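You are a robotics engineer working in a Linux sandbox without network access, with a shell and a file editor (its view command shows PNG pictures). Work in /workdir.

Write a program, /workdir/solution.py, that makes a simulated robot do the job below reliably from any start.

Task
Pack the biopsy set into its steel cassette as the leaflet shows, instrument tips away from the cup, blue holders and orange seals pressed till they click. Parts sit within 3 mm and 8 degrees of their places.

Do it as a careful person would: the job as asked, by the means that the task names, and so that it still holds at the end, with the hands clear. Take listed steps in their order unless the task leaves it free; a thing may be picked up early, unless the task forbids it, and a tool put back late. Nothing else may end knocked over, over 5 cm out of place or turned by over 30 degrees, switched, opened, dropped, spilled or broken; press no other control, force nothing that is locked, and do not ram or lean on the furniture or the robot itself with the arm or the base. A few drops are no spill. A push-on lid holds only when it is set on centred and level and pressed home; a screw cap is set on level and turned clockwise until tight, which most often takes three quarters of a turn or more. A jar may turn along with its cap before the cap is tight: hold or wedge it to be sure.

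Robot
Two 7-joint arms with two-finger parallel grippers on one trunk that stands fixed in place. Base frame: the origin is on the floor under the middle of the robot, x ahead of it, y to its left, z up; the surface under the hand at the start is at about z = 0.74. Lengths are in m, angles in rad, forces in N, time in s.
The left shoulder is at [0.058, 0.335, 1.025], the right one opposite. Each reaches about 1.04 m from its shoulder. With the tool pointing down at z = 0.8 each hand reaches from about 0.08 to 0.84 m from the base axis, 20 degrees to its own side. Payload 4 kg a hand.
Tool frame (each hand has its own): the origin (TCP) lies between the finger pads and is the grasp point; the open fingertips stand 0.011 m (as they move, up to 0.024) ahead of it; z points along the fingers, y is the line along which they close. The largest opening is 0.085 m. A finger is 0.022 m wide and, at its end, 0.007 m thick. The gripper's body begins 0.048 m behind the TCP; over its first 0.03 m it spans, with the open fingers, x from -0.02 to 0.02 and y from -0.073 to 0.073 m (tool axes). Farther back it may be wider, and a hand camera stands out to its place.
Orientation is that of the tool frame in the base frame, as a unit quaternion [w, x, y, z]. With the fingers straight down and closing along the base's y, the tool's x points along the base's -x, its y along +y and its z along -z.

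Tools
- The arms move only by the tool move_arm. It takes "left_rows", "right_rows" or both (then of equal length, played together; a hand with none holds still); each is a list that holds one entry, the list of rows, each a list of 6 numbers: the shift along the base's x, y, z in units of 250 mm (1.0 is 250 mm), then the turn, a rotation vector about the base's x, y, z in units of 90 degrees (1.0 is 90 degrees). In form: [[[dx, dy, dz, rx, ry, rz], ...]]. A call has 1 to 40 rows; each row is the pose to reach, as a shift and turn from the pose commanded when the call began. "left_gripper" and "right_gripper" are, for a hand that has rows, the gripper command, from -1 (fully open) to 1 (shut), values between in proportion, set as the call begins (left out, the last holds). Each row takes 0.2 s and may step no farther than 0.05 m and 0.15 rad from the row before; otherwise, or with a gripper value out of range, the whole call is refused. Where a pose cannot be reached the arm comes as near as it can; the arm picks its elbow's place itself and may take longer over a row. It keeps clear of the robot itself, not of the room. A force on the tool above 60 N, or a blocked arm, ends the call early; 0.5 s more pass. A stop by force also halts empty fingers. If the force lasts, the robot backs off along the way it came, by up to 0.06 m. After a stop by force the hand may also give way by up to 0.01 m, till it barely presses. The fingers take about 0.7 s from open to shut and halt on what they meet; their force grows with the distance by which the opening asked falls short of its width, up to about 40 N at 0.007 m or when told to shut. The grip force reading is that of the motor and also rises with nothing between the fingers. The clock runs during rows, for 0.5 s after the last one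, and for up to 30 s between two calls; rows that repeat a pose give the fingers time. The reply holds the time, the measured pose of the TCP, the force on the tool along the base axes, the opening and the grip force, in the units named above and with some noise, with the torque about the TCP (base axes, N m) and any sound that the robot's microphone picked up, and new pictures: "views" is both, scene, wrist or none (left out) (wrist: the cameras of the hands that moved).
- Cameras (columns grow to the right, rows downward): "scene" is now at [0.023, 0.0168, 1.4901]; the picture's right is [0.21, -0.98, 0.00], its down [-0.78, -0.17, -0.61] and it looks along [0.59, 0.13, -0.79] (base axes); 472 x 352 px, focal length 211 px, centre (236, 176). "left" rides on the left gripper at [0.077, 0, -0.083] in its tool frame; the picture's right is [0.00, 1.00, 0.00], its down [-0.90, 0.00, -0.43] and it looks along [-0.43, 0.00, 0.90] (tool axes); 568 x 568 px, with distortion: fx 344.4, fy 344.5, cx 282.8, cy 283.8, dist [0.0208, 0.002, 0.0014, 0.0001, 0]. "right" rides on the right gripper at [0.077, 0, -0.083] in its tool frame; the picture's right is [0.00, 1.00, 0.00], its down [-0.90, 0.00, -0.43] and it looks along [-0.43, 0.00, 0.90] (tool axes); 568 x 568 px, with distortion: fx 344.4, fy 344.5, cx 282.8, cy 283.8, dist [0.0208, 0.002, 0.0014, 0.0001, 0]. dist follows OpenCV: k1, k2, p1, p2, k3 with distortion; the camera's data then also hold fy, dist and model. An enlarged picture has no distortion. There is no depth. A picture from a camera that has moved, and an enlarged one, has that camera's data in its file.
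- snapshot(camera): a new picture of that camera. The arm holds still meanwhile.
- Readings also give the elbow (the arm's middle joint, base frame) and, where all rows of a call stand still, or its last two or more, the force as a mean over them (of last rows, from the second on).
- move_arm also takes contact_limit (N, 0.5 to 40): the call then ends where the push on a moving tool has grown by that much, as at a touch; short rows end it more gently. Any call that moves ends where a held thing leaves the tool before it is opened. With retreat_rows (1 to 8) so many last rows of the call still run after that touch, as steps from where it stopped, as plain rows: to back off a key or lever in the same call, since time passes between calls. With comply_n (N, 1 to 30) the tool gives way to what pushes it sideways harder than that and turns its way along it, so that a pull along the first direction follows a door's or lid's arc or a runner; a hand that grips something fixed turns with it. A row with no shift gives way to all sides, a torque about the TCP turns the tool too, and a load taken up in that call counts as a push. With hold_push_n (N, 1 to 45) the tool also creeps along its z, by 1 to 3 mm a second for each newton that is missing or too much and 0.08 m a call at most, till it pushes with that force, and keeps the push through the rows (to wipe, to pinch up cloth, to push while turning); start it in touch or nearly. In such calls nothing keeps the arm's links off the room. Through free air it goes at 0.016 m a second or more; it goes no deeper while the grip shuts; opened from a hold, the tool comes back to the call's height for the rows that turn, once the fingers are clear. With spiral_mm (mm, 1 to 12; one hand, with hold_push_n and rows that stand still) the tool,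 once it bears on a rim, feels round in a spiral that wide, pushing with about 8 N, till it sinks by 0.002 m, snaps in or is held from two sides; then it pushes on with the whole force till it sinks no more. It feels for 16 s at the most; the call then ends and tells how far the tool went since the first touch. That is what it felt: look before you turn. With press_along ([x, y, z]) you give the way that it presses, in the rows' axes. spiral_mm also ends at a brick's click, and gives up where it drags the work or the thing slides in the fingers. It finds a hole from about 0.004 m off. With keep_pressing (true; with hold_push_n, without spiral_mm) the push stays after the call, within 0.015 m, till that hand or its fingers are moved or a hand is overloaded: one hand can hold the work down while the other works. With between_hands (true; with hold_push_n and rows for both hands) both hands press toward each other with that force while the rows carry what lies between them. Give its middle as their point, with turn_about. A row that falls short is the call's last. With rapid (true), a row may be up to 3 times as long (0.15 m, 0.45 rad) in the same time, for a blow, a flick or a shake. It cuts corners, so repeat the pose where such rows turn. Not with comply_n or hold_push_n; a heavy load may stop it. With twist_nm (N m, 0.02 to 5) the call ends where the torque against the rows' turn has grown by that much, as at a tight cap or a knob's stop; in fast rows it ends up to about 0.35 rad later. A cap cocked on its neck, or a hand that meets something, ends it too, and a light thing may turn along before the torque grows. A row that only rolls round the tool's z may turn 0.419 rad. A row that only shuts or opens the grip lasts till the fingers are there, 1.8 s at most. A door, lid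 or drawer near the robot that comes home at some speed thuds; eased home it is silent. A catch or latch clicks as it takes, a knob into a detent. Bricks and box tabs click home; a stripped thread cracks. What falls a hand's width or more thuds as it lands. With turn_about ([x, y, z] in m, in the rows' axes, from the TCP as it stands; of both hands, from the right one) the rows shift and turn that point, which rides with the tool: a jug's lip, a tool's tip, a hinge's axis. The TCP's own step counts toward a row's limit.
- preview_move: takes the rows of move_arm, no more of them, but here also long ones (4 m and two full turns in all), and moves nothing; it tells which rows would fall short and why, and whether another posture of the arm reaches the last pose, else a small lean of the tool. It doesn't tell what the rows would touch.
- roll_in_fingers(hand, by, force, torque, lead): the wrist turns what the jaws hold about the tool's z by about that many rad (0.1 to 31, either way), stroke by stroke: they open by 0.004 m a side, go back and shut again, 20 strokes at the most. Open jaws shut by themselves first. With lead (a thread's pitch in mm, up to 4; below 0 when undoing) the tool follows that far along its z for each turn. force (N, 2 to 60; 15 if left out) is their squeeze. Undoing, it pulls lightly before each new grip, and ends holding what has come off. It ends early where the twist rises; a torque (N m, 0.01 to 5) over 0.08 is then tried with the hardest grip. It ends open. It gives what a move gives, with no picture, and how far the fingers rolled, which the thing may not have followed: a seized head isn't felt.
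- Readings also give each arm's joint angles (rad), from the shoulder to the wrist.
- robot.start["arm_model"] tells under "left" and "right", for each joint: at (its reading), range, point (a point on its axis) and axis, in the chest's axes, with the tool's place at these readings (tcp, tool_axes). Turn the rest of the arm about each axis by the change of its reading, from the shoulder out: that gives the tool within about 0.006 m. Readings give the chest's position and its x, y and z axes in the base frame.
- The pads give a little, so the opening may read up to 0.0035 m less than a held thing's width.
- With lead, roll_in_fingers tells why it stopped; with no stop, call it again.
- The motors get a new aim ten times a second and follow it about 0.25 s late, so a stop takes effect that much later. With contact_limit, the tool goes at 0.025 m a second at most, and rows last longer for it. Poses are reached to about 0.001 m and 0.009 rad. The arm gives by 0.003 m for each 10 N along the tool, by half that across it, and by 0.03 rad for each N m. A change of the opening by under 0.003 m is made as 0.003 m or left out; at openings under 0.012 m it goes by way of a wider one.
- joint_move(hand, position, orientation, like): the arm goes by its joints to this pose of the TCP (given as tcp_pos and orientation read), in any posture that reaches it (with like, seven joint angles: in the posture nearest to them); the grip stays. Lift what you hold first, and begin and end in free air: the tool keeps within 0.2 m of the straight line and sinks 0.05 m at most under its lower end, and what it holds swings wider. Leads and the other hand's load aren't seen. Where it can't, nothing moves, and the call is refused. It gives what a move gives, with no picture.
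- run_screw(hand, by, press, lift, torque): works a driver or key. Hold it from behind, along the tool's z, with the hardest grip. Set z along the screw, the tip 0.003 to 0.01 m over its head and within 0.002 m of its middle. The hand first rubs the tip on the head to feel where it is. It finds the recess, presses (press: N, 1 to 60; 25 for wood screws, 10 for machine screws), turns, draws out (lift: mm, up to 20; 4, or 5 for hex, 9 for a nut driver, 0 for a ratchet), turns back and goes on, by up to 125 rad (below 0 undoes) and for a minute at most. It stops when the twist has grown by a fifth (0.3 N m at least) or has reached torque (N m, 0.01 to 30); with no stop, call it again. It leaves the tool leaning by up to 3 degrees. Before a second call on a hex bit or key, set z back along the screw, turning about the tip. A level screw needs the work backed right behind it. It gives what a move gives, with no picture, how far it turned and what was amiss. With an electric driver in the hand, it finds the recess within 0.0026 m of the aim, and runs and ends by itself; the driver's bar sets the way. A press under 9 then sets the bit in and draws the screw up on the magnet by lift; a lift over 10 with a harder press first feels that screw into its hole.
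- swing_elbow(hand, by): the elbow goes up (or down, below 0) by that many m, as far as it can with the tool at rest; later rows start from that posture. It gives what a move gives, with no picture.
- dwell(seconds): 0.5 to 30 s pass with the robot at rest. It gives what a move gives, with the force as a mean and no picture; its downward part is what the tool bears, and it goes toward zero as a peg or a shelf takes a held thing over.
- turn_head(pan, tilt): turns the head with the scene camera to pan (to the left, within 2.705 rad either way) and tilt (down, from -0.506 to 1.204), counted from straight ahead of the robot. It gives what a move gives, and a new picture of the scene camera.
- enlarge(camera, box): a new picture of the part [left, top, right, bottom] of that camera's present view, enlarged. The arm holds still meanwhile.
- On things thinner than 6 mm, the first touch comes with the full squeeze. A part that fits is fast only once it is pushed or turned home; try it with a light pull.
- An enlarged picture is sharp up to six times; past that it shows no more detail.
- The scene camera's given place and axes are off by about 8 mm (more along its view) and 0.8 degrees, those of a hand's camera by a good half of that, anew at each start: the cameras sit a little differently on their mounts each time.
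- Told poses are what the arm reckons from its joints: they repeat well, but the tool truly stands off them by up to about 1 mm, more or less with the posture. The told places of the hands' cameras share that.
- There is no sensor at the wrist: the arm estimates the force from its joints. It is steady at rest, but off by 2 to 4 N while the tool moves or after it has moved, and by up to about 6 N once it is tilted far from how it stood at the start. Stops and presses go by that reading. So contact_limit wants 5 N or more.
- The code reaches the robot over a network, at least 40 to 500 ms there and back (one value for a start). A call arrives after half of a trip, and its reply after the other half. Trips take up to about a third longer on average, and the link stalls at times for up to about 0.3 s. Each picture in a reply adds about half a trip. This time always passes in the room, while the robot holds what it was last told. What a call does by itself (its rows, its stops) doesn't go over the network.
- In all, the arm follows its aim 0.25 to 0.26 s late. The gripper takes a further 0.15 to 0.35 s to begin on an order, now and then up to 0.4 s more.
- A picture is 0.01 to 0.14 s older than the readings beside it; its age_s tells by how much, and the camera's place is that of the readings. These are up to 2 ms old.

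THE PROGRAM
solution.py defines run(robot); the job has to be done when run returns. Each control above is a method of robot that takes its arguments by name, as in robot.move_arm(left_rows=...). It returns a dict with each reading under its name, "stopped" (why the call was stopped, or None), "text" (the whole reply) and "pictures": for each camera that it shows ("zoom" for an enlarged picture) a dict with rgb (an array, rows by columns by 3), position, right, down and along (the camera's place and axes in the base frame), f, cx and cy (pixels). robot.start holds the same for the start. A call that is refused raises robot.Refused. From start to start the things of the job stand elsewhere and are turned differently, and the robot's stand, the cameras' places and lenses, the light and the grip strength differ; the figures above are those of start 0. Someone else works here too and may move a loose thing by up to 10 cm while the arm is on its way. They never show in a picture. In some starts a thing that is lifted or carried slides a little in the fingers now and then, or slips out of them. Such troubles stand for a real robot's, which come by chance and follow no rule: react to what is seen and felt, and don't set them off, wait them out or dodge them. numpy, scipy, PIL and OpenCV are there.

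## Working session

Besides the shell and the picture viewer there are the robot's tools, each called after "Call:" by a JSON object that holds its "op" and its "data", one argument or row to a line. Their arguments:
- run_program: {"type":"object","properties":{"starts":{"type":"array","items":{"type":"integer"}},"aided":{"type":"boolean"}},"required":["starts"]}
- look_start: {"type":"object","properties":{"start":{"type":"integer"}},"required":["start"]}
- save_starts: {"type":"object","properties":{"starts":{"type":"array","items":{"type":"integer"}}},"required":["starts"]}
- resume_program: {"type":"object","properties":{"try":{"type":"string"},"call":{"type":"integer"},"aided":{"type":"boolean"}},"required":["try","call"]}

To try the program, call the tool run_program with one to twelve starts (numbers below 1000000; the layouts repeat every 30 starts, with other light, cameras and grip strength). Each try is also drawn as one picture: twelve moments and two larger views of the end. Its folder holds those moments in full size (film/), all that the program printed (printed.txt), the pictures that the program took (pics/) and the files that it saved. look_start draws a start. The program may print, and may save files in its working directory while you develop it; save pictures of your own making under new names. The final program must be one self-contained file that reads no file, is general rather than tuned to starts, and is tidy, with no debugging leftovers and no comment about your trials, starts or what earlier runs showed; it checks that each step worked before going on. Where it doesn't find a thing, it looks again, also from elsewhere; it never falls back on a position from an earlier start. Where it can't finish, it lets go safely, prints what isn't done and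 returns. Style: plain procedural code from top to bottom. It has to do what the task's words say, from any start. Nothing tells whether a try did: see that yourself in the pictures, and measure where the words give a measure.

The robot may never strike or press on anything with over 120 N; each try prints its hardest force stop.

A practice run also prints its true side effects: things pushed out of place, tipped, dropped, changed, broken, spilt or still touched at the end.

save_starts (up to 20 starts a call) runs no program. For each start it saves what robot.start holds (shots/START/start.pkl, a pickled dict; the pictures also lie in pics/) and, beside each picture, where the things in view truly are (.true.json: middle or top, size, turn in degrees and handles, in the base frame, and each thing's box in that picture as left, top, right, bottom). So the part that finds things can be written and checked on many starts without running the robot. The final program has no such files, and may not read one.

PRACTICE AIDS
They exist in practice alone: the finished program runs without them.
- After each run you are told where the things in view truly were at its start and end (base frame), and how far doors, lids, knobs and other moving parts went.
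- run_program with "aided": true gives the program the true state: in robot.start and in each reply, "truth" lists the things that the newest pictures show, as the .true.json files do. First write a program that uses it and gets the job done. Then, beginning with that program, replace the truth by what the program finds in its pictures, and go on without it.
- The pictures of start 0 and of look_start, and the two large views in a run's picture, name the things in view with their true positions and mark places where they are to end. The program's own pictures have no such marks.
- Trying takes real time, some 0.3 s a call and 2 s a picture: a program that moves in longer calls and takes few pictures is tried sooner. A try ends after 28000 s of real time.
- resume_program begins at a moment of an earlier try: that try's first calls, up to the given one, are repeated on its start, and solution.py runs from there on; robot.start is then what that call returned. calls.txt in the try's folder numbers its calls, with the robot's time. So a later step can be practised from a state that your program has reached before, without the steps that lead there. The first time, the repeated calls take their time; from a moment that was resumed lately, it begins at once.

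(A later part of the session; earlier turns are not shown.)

Call:
{"op": "run_program", "data": {
  "starts": [32,33,34,35,36,37,38,60,61,62,63,64],
  "aided": true
}}

```text
start 32: the program ran to its end; ended at 1111 s after 684 calls; force stops 0; side effects: none; picture: runs/020_start32/film.png
truly, at the start (base frame, m): ball probe middle [0.518, 0.254, 0.765], turned 180.0 degrees; blunt obturator middle [0.518, 0.322, 0.765], turned 180.0 degrees; tissue tamper middle [0.518, 0.22, 0.765], turned 180.0 degrees; depth gauge middle [0.517, 0.289, 0.765], turned -180.0 degrees; white guide bush middle [0.61, -0.175, 0.762], turned -90.0 degrees; black guide bush middle [0.571, -0.251, 0.754], turned -171.0 degrees; pink guide bush middle [0.492, -0.274, 0.754], turned -139.0 degrees; small steel cup middle [0.835, -0.27, 0.754], turned 22.0 degrees; steam indicator vial middle [0.753, -0.218, 0.764], turned 77.0 degrees; cassette lid middle [0.502, 0.05, 0.766], turned -90.0 degrees; notched silicone bar middle [0.629, 0.365, 0.752], turned 90.0 degrees; notched silicone bar middle [0.495, 0.462, 0.746], turned -69.0 degrees; silicone guide block middle [0.695, -0.205, 0.755], turned -90.0 degrees; tamper seal middle [0.399, -0.072, 0.748], turned -176.0 degrees; tamper seal middle [0.465, -0.33, 0.748], turned 138.0 degrees; biopsy set board middle [0.585, 0.05, 0.755], turned -90.0 degrees
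truly, at the end (base frame, m): ball probe middle [0.62, 0.094, 0.769], turned -90.0 degrees; blunt obturator middle [0.651, 0.095, 0.769], turned -90.0 degrees; tissue tamper middle [0.68, 0.094, 0.769], turned -90.0 degrees; depth gauge middle [0.711, 0.094, 0.769], turned -90.0 degrees; white guide bush middle [0.616, -0.036, 0.771], turned -110.0 degrees; black guide bush middle [0.642, -0.036, 0.771], turned -177.0 degrees; pink guide bush middle [0.667, -0.035, 0.771], turned 172.0 degrees; small steel cup middle [0.708, -0.023, 0.766], turned 9.0 degrees; steam indicator vial middle [0.646, 0.0, 0.768], turned 79.0 degrees; cassette lid middle [0.666, 0.05, 0.798], turned -90.0 degrees; notched silicone bar middle [0.666, 0.044, 0.764], turned -90.0 degrees; notched silicone bar middle [0.666, 0.128, 0.764], turned 90.0 degrees; silicone guide block middle [0.642, -0.036, 0.76], turned -90.0 degrees; tamper seal middle [0.665, 0.18, 0.8], turned 154.0 degrees; tamper seal middle [0.666, -0.08, 0.8], turned -101.0 degrees
The set is packed and sealed.

start 33: the program ran to its end; ended at 1200 s after 742 calls; force stops 0; side effects: none; picture: runs/020_start33/film.png
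truly, at the start (base frame, m): ball probe middle [0.518, 0.204, 0.765], turned 180.0 degrees; blunt obturator middle [0.518, 0.272, 0.765], turned 180.0 degrees; tissue tamper middle [0.518, 0.17, 0.765], turned 180.0 degrees; depth gauge middle [0.517, 0.239, 0.765], turned -180.0 degrees; white guide bush middle [0.655, -0.22, 0.762], turned -35.0 degrees; black guide bush middle [0.69, -0.297, 0.754], turned 59.0 degrees; pink guide bush middle [0.404, -0.171, 0.754], turned -131.0 degrees; small steel cup middle [0.723, -0.177, 0.762], turned 75.0 degrees; steam indicator vial middle [0.4, -0.026, 0.756], turned -43.0 degrees; cassette lid middle [0.502, 0.0, 0.766], turned -90.0 degrees; notched silicone bar middle [0.389, 0.154, 0.746], turned -8.0 degrees; notched silicone bar middle [0.657, 0.301, 0.753], turned 90.0 degrees; silicone guide block middle [0.695, -0.255, 0.755], turned -90.0 degrees; tamper seal middle [0.545, -0.33, 0.748], turned 43.0 degrees; tamper seal middle [0.565, -0.379, 0.748], turned 127.0 degrees; biopsy set board middle [0.585, 0.0, 0.755], turned -90.0 degrees
truly, at the end (base frame, m): ball probe middle [0.62, 0.043, 0.769], turned -90.0 degrees; blunt obturator middle [0.651, 0.043, 0.769], turned -90.0 degrees; tissue tamper middle [0.682, 0.043, 0.769], turned -90.0 degrees; depth gauge middle [0.712, 0.042, 0.769], turned -90.0 degrees; white guide bush middle [0.617, -0.086, 0.771], turned -62.0 degrees; black guide bush middle [0.642, -0.087, 0.771], turned 169.0 degrees; pink guide bush middle [0.667, -0.086, 0.771], turned 126.0 degrees; small steel cup middle [0.708, -0.074, 0.766], turned 75.0 degrees; steam indicator vial middle [0.646, -0.05, 0.768], turned -75.0 degrees; cassette lid middle [0.667, -0.001,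 0.798], turned -90.0 degrees; notched silicone bar middle [0.666, -0.007, 0.764], turned 90.0 degrees; notched silicone bar middle [0.666, 0.077, 0.764], turned -90.0 degrees; silicone guide block middle [0.642, -0.087, 0.76], turned -90.0 degrees; tamper seal middle [0.666, -0.131, 0.8], turned 124.0 degrees
The set is packed and sealed.

start 34: the program ran to its end; ended at 1174 s after 708 calls; force stops 0; side effects: none; picture: runs/020_start34/film.png
truly, at the start (base frame, m): ball probe middle [0.568, 0.254, 0.765], turned 180.0 degrees; blunt obturator middle [0.568, 0.322, 0.765], turned 180.0 degrees; tissue tamper middle [0.568, 0.22, 0.765], turned 180.0 degrees; depth gauge middle [0.567, 0.289, 0.765], turned -180.0 degrees; white guide bush middle [0.66, -0.175, 0.762], turned -90.0 degrees; black guide bush middle [0.675, -0.231, 0.762], turned 171.0 degrees; pink guide bush middle [0.566, -0.312, 0.754], turned -18.0 degrees; small steel cup middle [0.862, -0.29, 0.754], turned 47.0 degrees; steam indicator vial middle [0.448, 0.056, 0.756], turned 50.0 degrees; cassette lid middle [0.552, 0.05, 0.766], turned -90.0 degrees; notched silicone bar middle [0.572, 0.425, 0.746], turned -6.0 degrees; notched silicone bar middle [0.784, 0.424, 0.746], turned -34.0 degrees; silicone guide block middle [0.745, -0.205, 0.755], turned -90.0 degrees; tamper seal middle [0.438, 0.175, 0.748], turned -148.0 degrees; tamper seal middle [0.434, -0.144, 0.748], turned -118.0 degrees; biopsy set board middle [0.635, 0.05, 0.755], turned -90.0 degrees
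truly, at the end (base frame, m): ball probe middle [0.671, 0.093, 0.769], turned -90.0 degrees; blunt obturator middle [0.701, 0.092, 0.769], turned -90.0 degrees; tissue tamper middle [0.732, 0.094, 0.769], turned -90.0 degrees; depth gauge middle [0.76, 0.092, 0.769], turned -90.0 degrees; white guide bush middle [0.667, -0.036, 0.771], turned -114.0 degrees; black guide bush middle [0.692, -0.036, 0.771], turned 172.0 degrees; pink guide bush middle [0.716, -0.036, 0.771], turned 13.0 degrees; small steel cup middle [0.758, -0.024, 0.766], turned 30.0 degrees; steam indicator vial middle [0.696, 0.0, 0.768], turned 38.0 degrees; cassette lid middle [0.716, 0.05, 0.798], turned -90.0 degrees; notched silicone bar middle [0.716, 0.128, 0.764], turned 90.0 degrees; notched silicone bar middle [0.716, 0.044, 0.764], turned 90.0 degrees; silicone guide block middle [0.692, -0.036, 0.76], turned -90.0 degrees; tamper seal middle [0.716, 0.18, 0.8], turned 111.0 degrees; tamper seal middle [0.716, -0.08, 0.8], turned -27.0 degrees
The set is packed and sealed.

start 35: the program ran to its end; ended at 1114 s after 672 calls; force stops 0; side effects: none; picture: runs/020_start35/film.png
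truly, at the start (base frame, m): ball probe middle [0.568, 0.154, 0.765], turned 180.0 degrees; blunt obturator middle [0.568, 0.222, 0.765], turned 180.0 degrees; tissue tamper middle [0.568, 0.12, 0.765], turned 180.0 degrees; depth gauge middle [0.567, 0.189, 0.765], turned -180.0 degrees; white guide bush middle [0.69, -0.337, 0.762], turned -84.0 degrees; black guide bush middle [0.66, -0.315, 0.762], turned -90.0 degrees; pink guide bush middle [0.669, -0.397, 0.754], turned 132.0 degrees; small steel cup middle [0.555, -0.423, 0.754], turned -179.0 degrees; steam indicator vial middle [0.451, -0.183, 0.756], turned -163.0 degrees; cassette lid middle [0.552, -0.05, 0.766], turned -90.0 degrees; notched silicone bar middle [0.628, 0.343, 0.746], turned -17.0 degrees; notched silicone bar middle [0.833, 0.28, 0.746], turned 102.0 degrees; silicone guide block middle [0.745, -0.305, 0.755], turned -90.0 degrees; tamper seal middle [0.692, -0.438, 0.748], turned -162.0 degrees; tamper seal middle [0.473, -0.357, 0.748], turned 148.0 degrees; biopsy set board middle [0.635, -0.05, 0.755], turned -90.0 degrees
truly, at the end (base frame, m): ball probe middle [0.67, -0.005, 0.769], turned -90.0 degrees; blunt obturator middle [0.7, -0.008, 0.769], turned -90.0 degrees; tissue tamper middle [0.73, -0.006, 0.769], turned -90.0 degrees; depth gauge middle [0.761, -0.004, 0.769], turned -90.0 degrees; white guide bush middle [0.666, -0.135, 0.771], turned -69.0 degrees; black guide bush middle [0.691, -0.135, 0.771], turned -69.0 degrees; pink guide bush middle [0.716, -0.135, 0.771], turned 146.0 degrees; small steel cup middle [0.757, -0.122, 0.766], turned 151.0 degrees; steam indicator vial middle [0.696, -0.1, 0.768], turned -147.0 degrees; cassette lid middle [0.715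, -0.05, 0.798], turned -90.0 degrees; notched silicone bar middle [0.715, 0.029, 0.764], turned 90.0 degrees; notched silicone bar middle [0.715, -0.055, 0.764], turned 90.0 degrees; silicone guide block middle [0.692, -0.135, 0.76], turned -90.0 degrees; tamper seal middle [0.716, -0.179, 0.8], turned -105.0 degrees
The set is packed and sealed.

start 36: the program ran to its end; ended at 2318 s after 1290 calls; force stops 0; side effects: none; picture: runs/020_start36/film.png
truly, at the start (base frame, m): ball probe middle [0.468, 0.104, 0.765], turned 180.0 degrees; blunt obturator middle [0.468, 0.172, 0.765], turned 180.0 degrees; tissue tamper middle [0.468, 0.07, 0.765], turned 180.0 degrees; depth gauge middle [0.467, 0.139, 0.765], turned -180.0 degrees; white guide bush middle [0.56, -0.325, 0.762], turned -90.0 degrees; black guide bush middle [0.56, -0.365, 0.762], turned -90.0 degrees; pink guide bush middle [0.668, -0.459, 0.754], turned -77.0 degrees; small steel cup middle [0.443, -0.499, 0.754], turned -86.0 degrees; steam indicator vial middle [0.716, -0.221, 0.756], turned -80.0 degrees; cassette lid middle [0.452, -0.1, 0.766], turned -90.0 degrees; notched silicone bar middle [0.659, 0.107, 0.754], turned -51.0 degrees; notched silicone bar middle [0.426, 0.284, 0.746], turned 26.0 degrees; silicone guide block middle [0.645, -0.355, 0.755], turned -90.0 degrees; tamper seal middle [0.342, -0.371, 0.749], turned -94.0 degrees; tamper seal middle [0.588, -0.469, 0.748], turned -125.0 degrees; instrument cassette middle [0.615, -0.1, 0.775], turned -90.0 degrees
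truly, at the end (base frame, m): ball probe middle [0.571, -0.055, 0.769], turned -90.0 degrees; blunt obturator middle [0.6, -0.058, 0.769], turned -90.0 degrees; tissue tamper middle [0.631, -0.056, 0.769], turned -90.0 degrees; depth gauge middle [0.662, -0.055, 0.769], turned -90.0 degrees; small steel cup middle [0.658, -0.174, 0.766], turned 16.0 degrees; steam indicator vial middle [0.596, -0.149, 0.768], turned -93.0 degrees; cassette lid middle [0.617, -0.1, 0.798], turned -90.0 degrees; notched silicone bar middle [0.616, -0.106, 0.764], turned 90.0 degrees; notched silicone bar middle [0.616, -0.022, 0.764], turned 90.0 degrees; tamper seal middle [0.342, -0.371, 0.749], turned -94.0 degrees
Stopped, seal: out of reach
Not done: seal

start 37: the program ran to its end; ended at 1043 s after 659 calls; force stops 0; side effects: none; picture: runs/020_start37/film.png
truly, at the start (base frame, m): ball probe middle [0.568, 0.304, 0.765], turned 180.0 degrees; blunt obturator middle [0.568, 0.372, 0.765], turned 180.0 degrees; tissue tamper middle [0.568, 0.27, 0.765], turned 180.0 degrees; depth gauge middle [0.567, 0.339, 0.765], turned -180.0 degrees; white guide bush middle [0.66, -0.125, 0.762], turned -90.0 degrees; black guide bush middle [0.66, -0.165, 0.762], turned -90.0 degrees; pink guide bush middle [0.897, -0.194, 0.754], turned -115.0 degrees; small steel cup middle [0.789, -0.245, 0.754], turned 119.0 degrees; steam indicator vial middle [0.693, -0.294, 0.756], turned -24.0 degrees; cassette lid middle [0.552, 0.1, 0.766], turned -90.0 degrees; notched silicone bar middle [0.72, 0.418, 0.751], turned 90.0 degrees; notched silicone bar middle [0.725, 0.3, 0.759], turned -90.0 degrees; silicone guide block middle [0.745, -0.155, 0.755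], turned -90.0 degrees; tamper seal middle [0.523, -0.177, 0.756], turned -159.0 degrees; tamper seal middle [0.71, -0.12, 0.756], turned 83.0 degrees; biopsy set board middle [0.635, 0.1, 0.755], turned -90.0 degrees
truly, at the end (base frame, m): ball probe middle [0.669, 0.144, 0.769], turned -90.0 degrees; blunt obturator middle [0.699, 0.141, 0.769], turned -90.0 degrees; tissue tamper middle [0.73, 0.142, 0.769], turned -90.0 degrees; depth gauge middle [0.759, 0.143, 0.769], turned -90.0 degrees; white guide bush middle [0.666, 0.013, 0.771], turned -113.0 degrees; pink guide bush middle [0.715, 0.013, 0.771], turned -128.0 degrees; small steel cup middle [0.756, 0.025, 0.766], turned 91.0 degrees; steam indicator vial middle [0.695, 0.049, 0.768], turned 25.0 degrees; cassette lid middle [0.715, 0.099, 0.798], turned -90.0 degrees; notched silicone bar middle [0.714, 0.093, 0.764], turned -90.0 degrees; notched silicone bar middle [0.714, 0.177, 0.764], turned -90.0 degrees; silicone guide block middle [0.691, 0.013, 0.76], turned -90.0 degrees; tamper seal middle [0.715, -0.031, 0.8], turned -144.0 degrees
The set is packed and sealed.

start 38: the program ran to its end; ended at 1313 s after 738 calls; force stops 0; side effects: none; picture: runs/020_start38/film.png
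truly, at the start (base frame, m): ball probe middle [0.568, 0.204, 0.765], turned 180.0 degrees; blunt obturator middle [0.568, 0.272, 0.765], turned 180.0 degrees; tissue tamper middle [0.568, 0.17, 0.765], turned 180.0 degrees; depth gauge middle [0.567, 0.239, 0.765], turned -180.0 degrees; white guide bush middle [0.66, -0.225, 0.762], turned -90.0 degrees; black guide bush middle [0.677, -0.286, 0.762], turned 125.0 degrees; pink guide bush middle [0.499, -0.32, 0.754], turned -31.0 degrees; small steel cup middle [0.709, -0.388, 0.754], turned 168.0 degrees; steam indicator vial middle [0.833, -0.303, 0.756], turned -50.0 degrees; cassette lid middle [0.552, 0.0, 0.766], turned -90.0 degrees; notched silicone bar middle [0.751, 0.213, 0.754], turned -107.0 degrees; notched silicone bar middle [0.711, 0.37, 0.746], turned 25.0 degrees; silicone guide block middle [0.739, -0.231, 0.755], turned -94.0 degrees; tamper seal middle [0.447, -0.132, 0.748], turned 15.0 degrees; tamper seal middle [0.499, -0.277, 0.756], turned -155.0 degrees; biopsy set board middle [0.635, 0.0, 0.755], turned -90.0 degrees
truly, at the end (base frame, m): ball probe middle [0.67, 0.045, 0.769], turned -90.0 degrees; blunt obturator middle [0.699, 0.045, 0.769], turned -90.0 degrees; tissue tamper middle [0.73, 0.045, 0.769], turned -90.0 degrees; depth gauge middle [0.759, 0.047, 0.769], turned -90.0 degrees; white guide bush middle [0.666, -0.086, 0.771], turned -112.0 degrees; pink guide bush middle [0.716, -0.085, 0.771], turned 39.0 degrees; small steel cup middle [0.758, -0.073, 0.766], turned -178.0 degrees; cassette lid middle [0.715, 0.001, 0.798], turned -90.0 degrees; notched silicone bar middle [0.715, -0.005, 0.764], turned 91.0 degrees; notched silicone bar middle [0.714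, 0.079, 0.764], turned 90.0 degrees; silicone guide block middle [0.691, -0.086, 0.76], turned -90.0 degrees; tamper seal middle [0.715, -0.129, 0.8], turned -11.0 degrees
The set is packed and sealed.

start 60: the program ran to its end; ended at 1277 s after 696 calls; force stops 0; side effects: none; picture: runs/020_start60/film.png
truly, at the start (base frame, m): ball probe middle [0.568, 0.304, 0.765], turned 180.0 degrees; blunt obturator middle [0.568, 0.372, 0.765], turned 180.0 degrees; tissue tamper middle [0.568, 0.27, 0.765], turned 180.0 degrees; depth gauge middle [0.567, 0.339, 0.765], turned -180.0 degrees; white guide bush middle [0.698, -0.125, 0.762], turned -74.0 degrees; black guide bush middle [0.688, -0.179, 0.762], turned -104.0 degrees; pink guide bush middle [0.44, -0.068, 0.754], turned -98.0 degrees; small steel cup middle [0.536, -0.139, 0.762], turned -21.0 degrees; steam indicator vial middle [0.555, -0.226, 0.756], turned 132.0 degrees; cassette lid middle [0.552, 0.1, 0.766], turned -90.0 degrees; notched silicone bar middle [0.585, 0.497, 0.746], turned -177.0 degrees; notched silicone bar middle [0.703, 0.387, 0.754], turned -51.0 degrees; silicone guide block middle [0.772, -0.184, 0.755], turned -132.0 degrees; tamper seal middle [0.477, -0.087, 0.756], turned 2.0 degrees; tamper seal middle [0.618, -0.276, 0.748], turned 166.0 degrees; biopsy set board middle [0.635, 0.1, 0.755], turned -90.0 degrees
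truly, at the end (base frame, m): ball probe middle [0.671, 0.145, 0.769], turned -90.0 degrees; blunt obturator middle [0.701, 0.145, 0.769], turned -90.0 degrees; tissue tamper middle [0.731, 0.146, 0.769], turned -90.0 degrees; depth gauge middle [0.761, 0.144, 0.769], turned -90.0 degrees; white guide bush middle [0.667, 0.014, 0.771], turned -91.0 degrees; pink guide bush middle [0.717, 0.015, 0.771], turned -12.0 degrees; small steel cup middle [0.758, 0.026, 0.766], turned 8.0 degrees; steam indicator vial middle [0.696, 0.05, 0.768], turned 149.0 degrees; cassette lid middle [0.717, 0.1, 0.798], turned -90.0 degrees; notched silicone bar middle [0.716, 0.179, 0.764], turned 90.0 degrees; notched silicone bar middle [0.716, 0.095, 0.764], turned 90.0 degrees; silicone guide block middle [0.692, 0.015, 0.76], turned -90.0 degrees; tamper seal middle [0.716, -0.029, 0.8], turned 43.0 degrees
The set is packed and sealed.

start 61: the program ran to its end; ended at 1079 s after 681 calls; force stops 0; side effects: none; picture: runs/020_start61/film.png
truly, at the start (base frame, m): ball probe middle [0.518, 0.204, 0.765], turned 180.0 degrees; blunt obturator middle [0.518, 0.272, 0.765], turned 180.0 degrees; tissue tamper middle [0.518, 0.17, 0.765], turned 180.0 degrees; depth gauge middle [0.517, 0.239, 0.765], turned -180.0 degrees; white guide bush middle [0.637, -0.269, 0.762], turned -70.0 degrees; black guide bush middle [0.698, -0.305, 0.746], turned 3.0 degrees; pink guide bush middle [0.388, 0.012, 0.754], turned 171.0 degrees; small steel cup middle [0.645, -0.189, 0.762], turned -73.0 degrees; steam indicator vial middle [0.469, -0.241, 0.764], turned 176.0 degrees; cassette lid middle [0.502, 0.0, 0.766], turned -90.0 degrees; notched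 silicone bar middle [0.407, 0.241, 0.752], turned 180.0 degrees; notched silicone bar middle [0.689, 0.246, 0.754], turned 140.0 degrees; silicone guide block middle [0.695, -0.255, 0.755], turned -90.0 degrees; tamper seal middle [0.834, -0.301, 0.748], turned -116.0 degrees; tamper seal middle [0.531, -0.271, 0.756], turned -179.0 degrees; biopsy set board middle [0.585, 0.0, 0.755], turned -90.0 degrees
truly, at the end (base frame, m): ball probe middle [0.62, 0.044, 0.769], turned -90.0 degrees; blunt obturator middle [0.65, 0.045, 0.769], turned -89.0 degrees; tissue tamper middle [0.68, 0.041, 0.769], turned -89.0 degrees; depth gauge middle [0.71, 0.044, 0.769], turned -90.0 degrees; white guide bush middle [0.616, -0.086, 0.771], turned -68.0 degrees; black guide bush middle [0.641, -0.086, 0.771], turned 85.0 degrees; pink guide bush middle [0.666, -0.086, 0.771], turned 91.0 degrees; small steel cup middle [0.708, -0.074, 0.766], turned -41.0 degrees; steam indicator vial middle [0.645, -0.05, 0.768], turned -155.0 degrees; cassette lid middle [0.666, -0.001, 0.798], turned -90.0 degrees; notched silicone bar middle [0.665, -0.006, 0.764], turned 90.0 degrees; notched silicone bar middle [0.665, 0.078, 0.764], turned 90.0 degrees; silicone guide block middle [0.641, -0.086, 0.76], turned -90.0 degrees; tamper seal middle [0.666, -0.13, 0.8], turned -67.0 degrees
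The set is packed and sealed.

start 62: the program ran to its end; ended at 1132 s after 667 calls; force stops 0; side effects: none; picture: runs/020_start62/film.png
truly, at the start (base frame, m): ball probe middle [0.518, 0.254, 0.765], turned 180.0 degrees; blunt obturator middle [0.518, 0.322, 0.765], turned 180.0 degrees; tissue tamper middle [0.518, 0.22, 0.765], turned 180.0 degrees; depth gauge middle [0.517, 0.289, 0.765], turned -180.0 degrees; white guide bush middle [0.61, -0.175, 0.762], turned -90.0 degrees; black guide bush middle [0.571, -0.251, 0.754], turned -171.0 degrees; pink guide bush middle [0.492, -0.274, 0.754], turned -139.0 degrees; small steel cup middle [0.835, -0.27, 0.754], turned 22.0 degrees; steam indicator vial middle [0.753, -0.218, 0.764], turned 77.0 degrees; cassette lid middle [0.502, 0.05, 0.766], turned -90.0 degrees; notched silicone bar middle [0.629, 0.365, 0.752], turned 90.0 degrees; notched silicone bar middle [0.495, 0.462, 0.746], turned -69.0 degrees; silicone guide block middle [0.695, -0.205, 0.755], turned -90.0 degrees; tamper seal middle [0.399, -0.072, 0.748], turned -176.0 degrees; tamper seal middle [0.465, -0.33, 0.748], turned 138.0 degrees; biopsy set board middle [0.585, 0.05, 0.755], turned -90.0 degrees
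truly, at the end (base frame, m): ball probe middle [0.62, 0.092, 0.769], turned -90.0 degrees; blunt obturator middle [0.65, 0.091, 0.769], turned -89.0 degrees; tissue tamper middle [0.68, 0.093, 0.769], turned -90.0 degrees; depth gauge middle [0.71, 0.093, 0.769], turned -90.0 degrees; white guide bush middle [0.617, -0.037, 0.771], turned -109.0 degrees; black guide bush middle [0.642, -0.036, 0.771], turned -175.0 degrees; pink guide bush middle [0.666, -0.037, 0.771], turned 169.0 degrees; small steel cup middle [0.708, -0.024, 0.766], turned 32.0 degrees; steam indicator vial middle [0.646, -0.001, 0.768], turned 78.0 degrees; cassette lid middle [0.666, 0.049, 0.798], turned -89.0 degrees; notched silicone bar middle [0.665, 0.128, 0.764], turned -89.0 degrees; notched silicone bar middle [0.665, 0.044, 0.764], turned 90.0 degrees; silicone guide block middle [0.642, -0.037, 0.76], turned -90.0 degrees; tamper seal middle [0.666, -0.08, 0.8], turned -102.0 degrees
The set is packed and sealed.

start 63: the program ran to its end; ended at 525 s after 237 calls; force stops 0; side effects: none; picture: runs/020_start63/film.png
truly, at the start (base frame, m): ball probe middle [0.518, 0.204, 0.765], turned 180.0 degrees; blunt obturator middle [0.518, 0.272, 0.765], turned 180.0 degrees; tissue tamper middle [0.518, 0.17, 0.765], turned 180.0 degrees; depth gauge middle [0.517, 0.239, 0.765], turned -180.0 degrees; white guide bush middle [0.655, -0.22, 0.762], turned -35.0 degrees; black guide bush middle [0.69, -0.297, 0.754], turned 59.0 degrees; pink guide bush middle [0.404, -0.171, 0.754], turned -131.0 degrees; small steel cup middle [0.723, -0.177, 0.762], turned 75.0 degrees; steam indicator vial middle [0.4, -0.026, 0.756], turned -43.0 degrees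; cassette lid middle [0.502, 0.0, 0.766], turned -90.0 degrees; notched silicone bar middle [0.389, 0.154, 0.746], turned -8.0 degrees; notched silicone bar middle [0.657, 0.301, 0.753], turned 90.0 degrees; silicone guide block middle [0.695, -0.255, 0.755], turned -90.0 degrees; tamper seal middle [0.545, -0.33, 0.748], turned 43.0 degrees; tamper seal middle [0.565, -0.379, 0.748], turned 127.0 degrees; biopsy set board middle [0.585, 0.0, 0.755], turned -90.0 degrees
truly, at the end (base frame, m): ball probe middle [0.518, 0.204, 0.765], turned 180.0 degrees; blunt obturator middle [0.518, 0.272, 0.765], turned -180.0 degrees; tissue tamper middle [0.518, 0.17, 0.765], turned -180.0 degrees; depth gauge middle [0.518, 0.239, 0.765], turned -180.0 degrees; pink guide bush middle [0.404, -0.171, 0.754], turned -131.0 degrees; small steel cup middle [0.723, -0.177, 0.762], turned 75.0 degrees; steam indicator vial middle [0.4, -0.026, 0.756], turned -43.0 degrees; cassette lid middle [0.502, 0.0, 0.766], turned -90.0 degrees; notched silicone bar middle [0.664, 0.077, 0.765], turned 91.0 degrees; notched silicone bar middle [0.657, 0.301, 0.753], turned 90.0 degrees; silicone guide block middle [0.642, -0.087, 0.76], turned -89.0 degrees; tamper seal middle [0.545, -0.33, 0.748], turned 43.0 degrees; tamper seal middle [0.565, -0.379, 0.748], turned 127.0 degrees
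Stopped, bar: no grip reaches it
Not done: bar, bar, purple gauge, green tamper, yellow obturator, red probe, white bush, black bush, pink bush, vial, cup, lid, seal, seal

start 64: the program ran to its end; ended at 1244 s after 744 calls; force stops 0; side effects: none; picture: runs/020_start64/film.png
truly, at the start (base frame, m): ball probe middle [0.568, 0.254, 0.765], turned 180.0 degrees; blunt obturator middle [0.568, 0.322, 0.765], turned 180.0 degrees; tissue tamper middle [0.568, 0.22, 0.765], turned 180.0 degrees; depth gauge middle [0.567, 0.289, 0.765], turned -180.0 degrees; white guide bush middle [0.66, -0.175, 0.762], turned -90.0 degrees; black guide bush middle [0.675, -0.231, 0.762], turned 171.0 degrees; pink guide bush middle [0.566, -0.312, 0.754], turned -18.0 degrees; small steel cup middle [0.862, -0.29, 0.754], turned 47.0 degrees; steam indicator vial middle [0.448, 0.056, 0.756], turned 50.0 degrees; cassette lid middle [0.552, 0.05, 0.766], turned -90.0 degrees; notched silicone bar middle [0.572, 0.425, 0.746], turned -6.0 degrees; notched silicone bar middle [0.784, 0.424, 0.746], turned -34.0 degrees; silicone guide block middle [0.745, -0.205, 0.755], turned -90.0 degrees; tamper seal middle [0.438, 0.175, 0.748], turned -148.0 degrees; tamper seal middle [0.434, -0.144, 0.748], turned -118.0 degrees; biopsy set board middle [0.635, 0.05, 0.755], turned -90.0 degrees
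truly, at the end (base frame, m): ball probe middle [0.671, 0.095, 0.769], turned -90.0 degrees; blunt obturator middle [0.701, 0.095, 0.769], turned -90.0 degrees; tissue tamper middle [0.732, 0.095, 0.769], turned -90.0 degrees; depth gauge middle [0.762, 0.092, 0.769], turned -90.0 degrees; white guide bush middle [0.667, -0.035, 0.772], turned -112.0 degrees; black guide bush middle [0.692, -0.035, 0.771], turned 172.0 degrees; pink guide bush middle [0.718, -0.035, 0.771], turned 11.0 degrees; small steel cup middle [0.758, -0.023, 0.766], turned 46.0 degrees; steam indicator vial middle [0.697, 0.001, 0.768], turned 35.0 degrees; cassette lid middle [0.715, 0.05, 0.798], turned -90.0 degrees; notched silicone bar middle [0.716, 0.129, 0.764], turned 90.0 degrees; notched silicone bar middle [0.716, 0.045, 0.764], turned 90.0 degrees; silicone guide block middle [0.692, -0.035, 0.76], turned -90.0 degrees; tamper seal middle [0.716, 0.181, 0.8], turned 108.0 degrees; tamper seal middle [0.716, -0.079, 0.8], turned -21.0 degrees
The set is packed and sealed.
```

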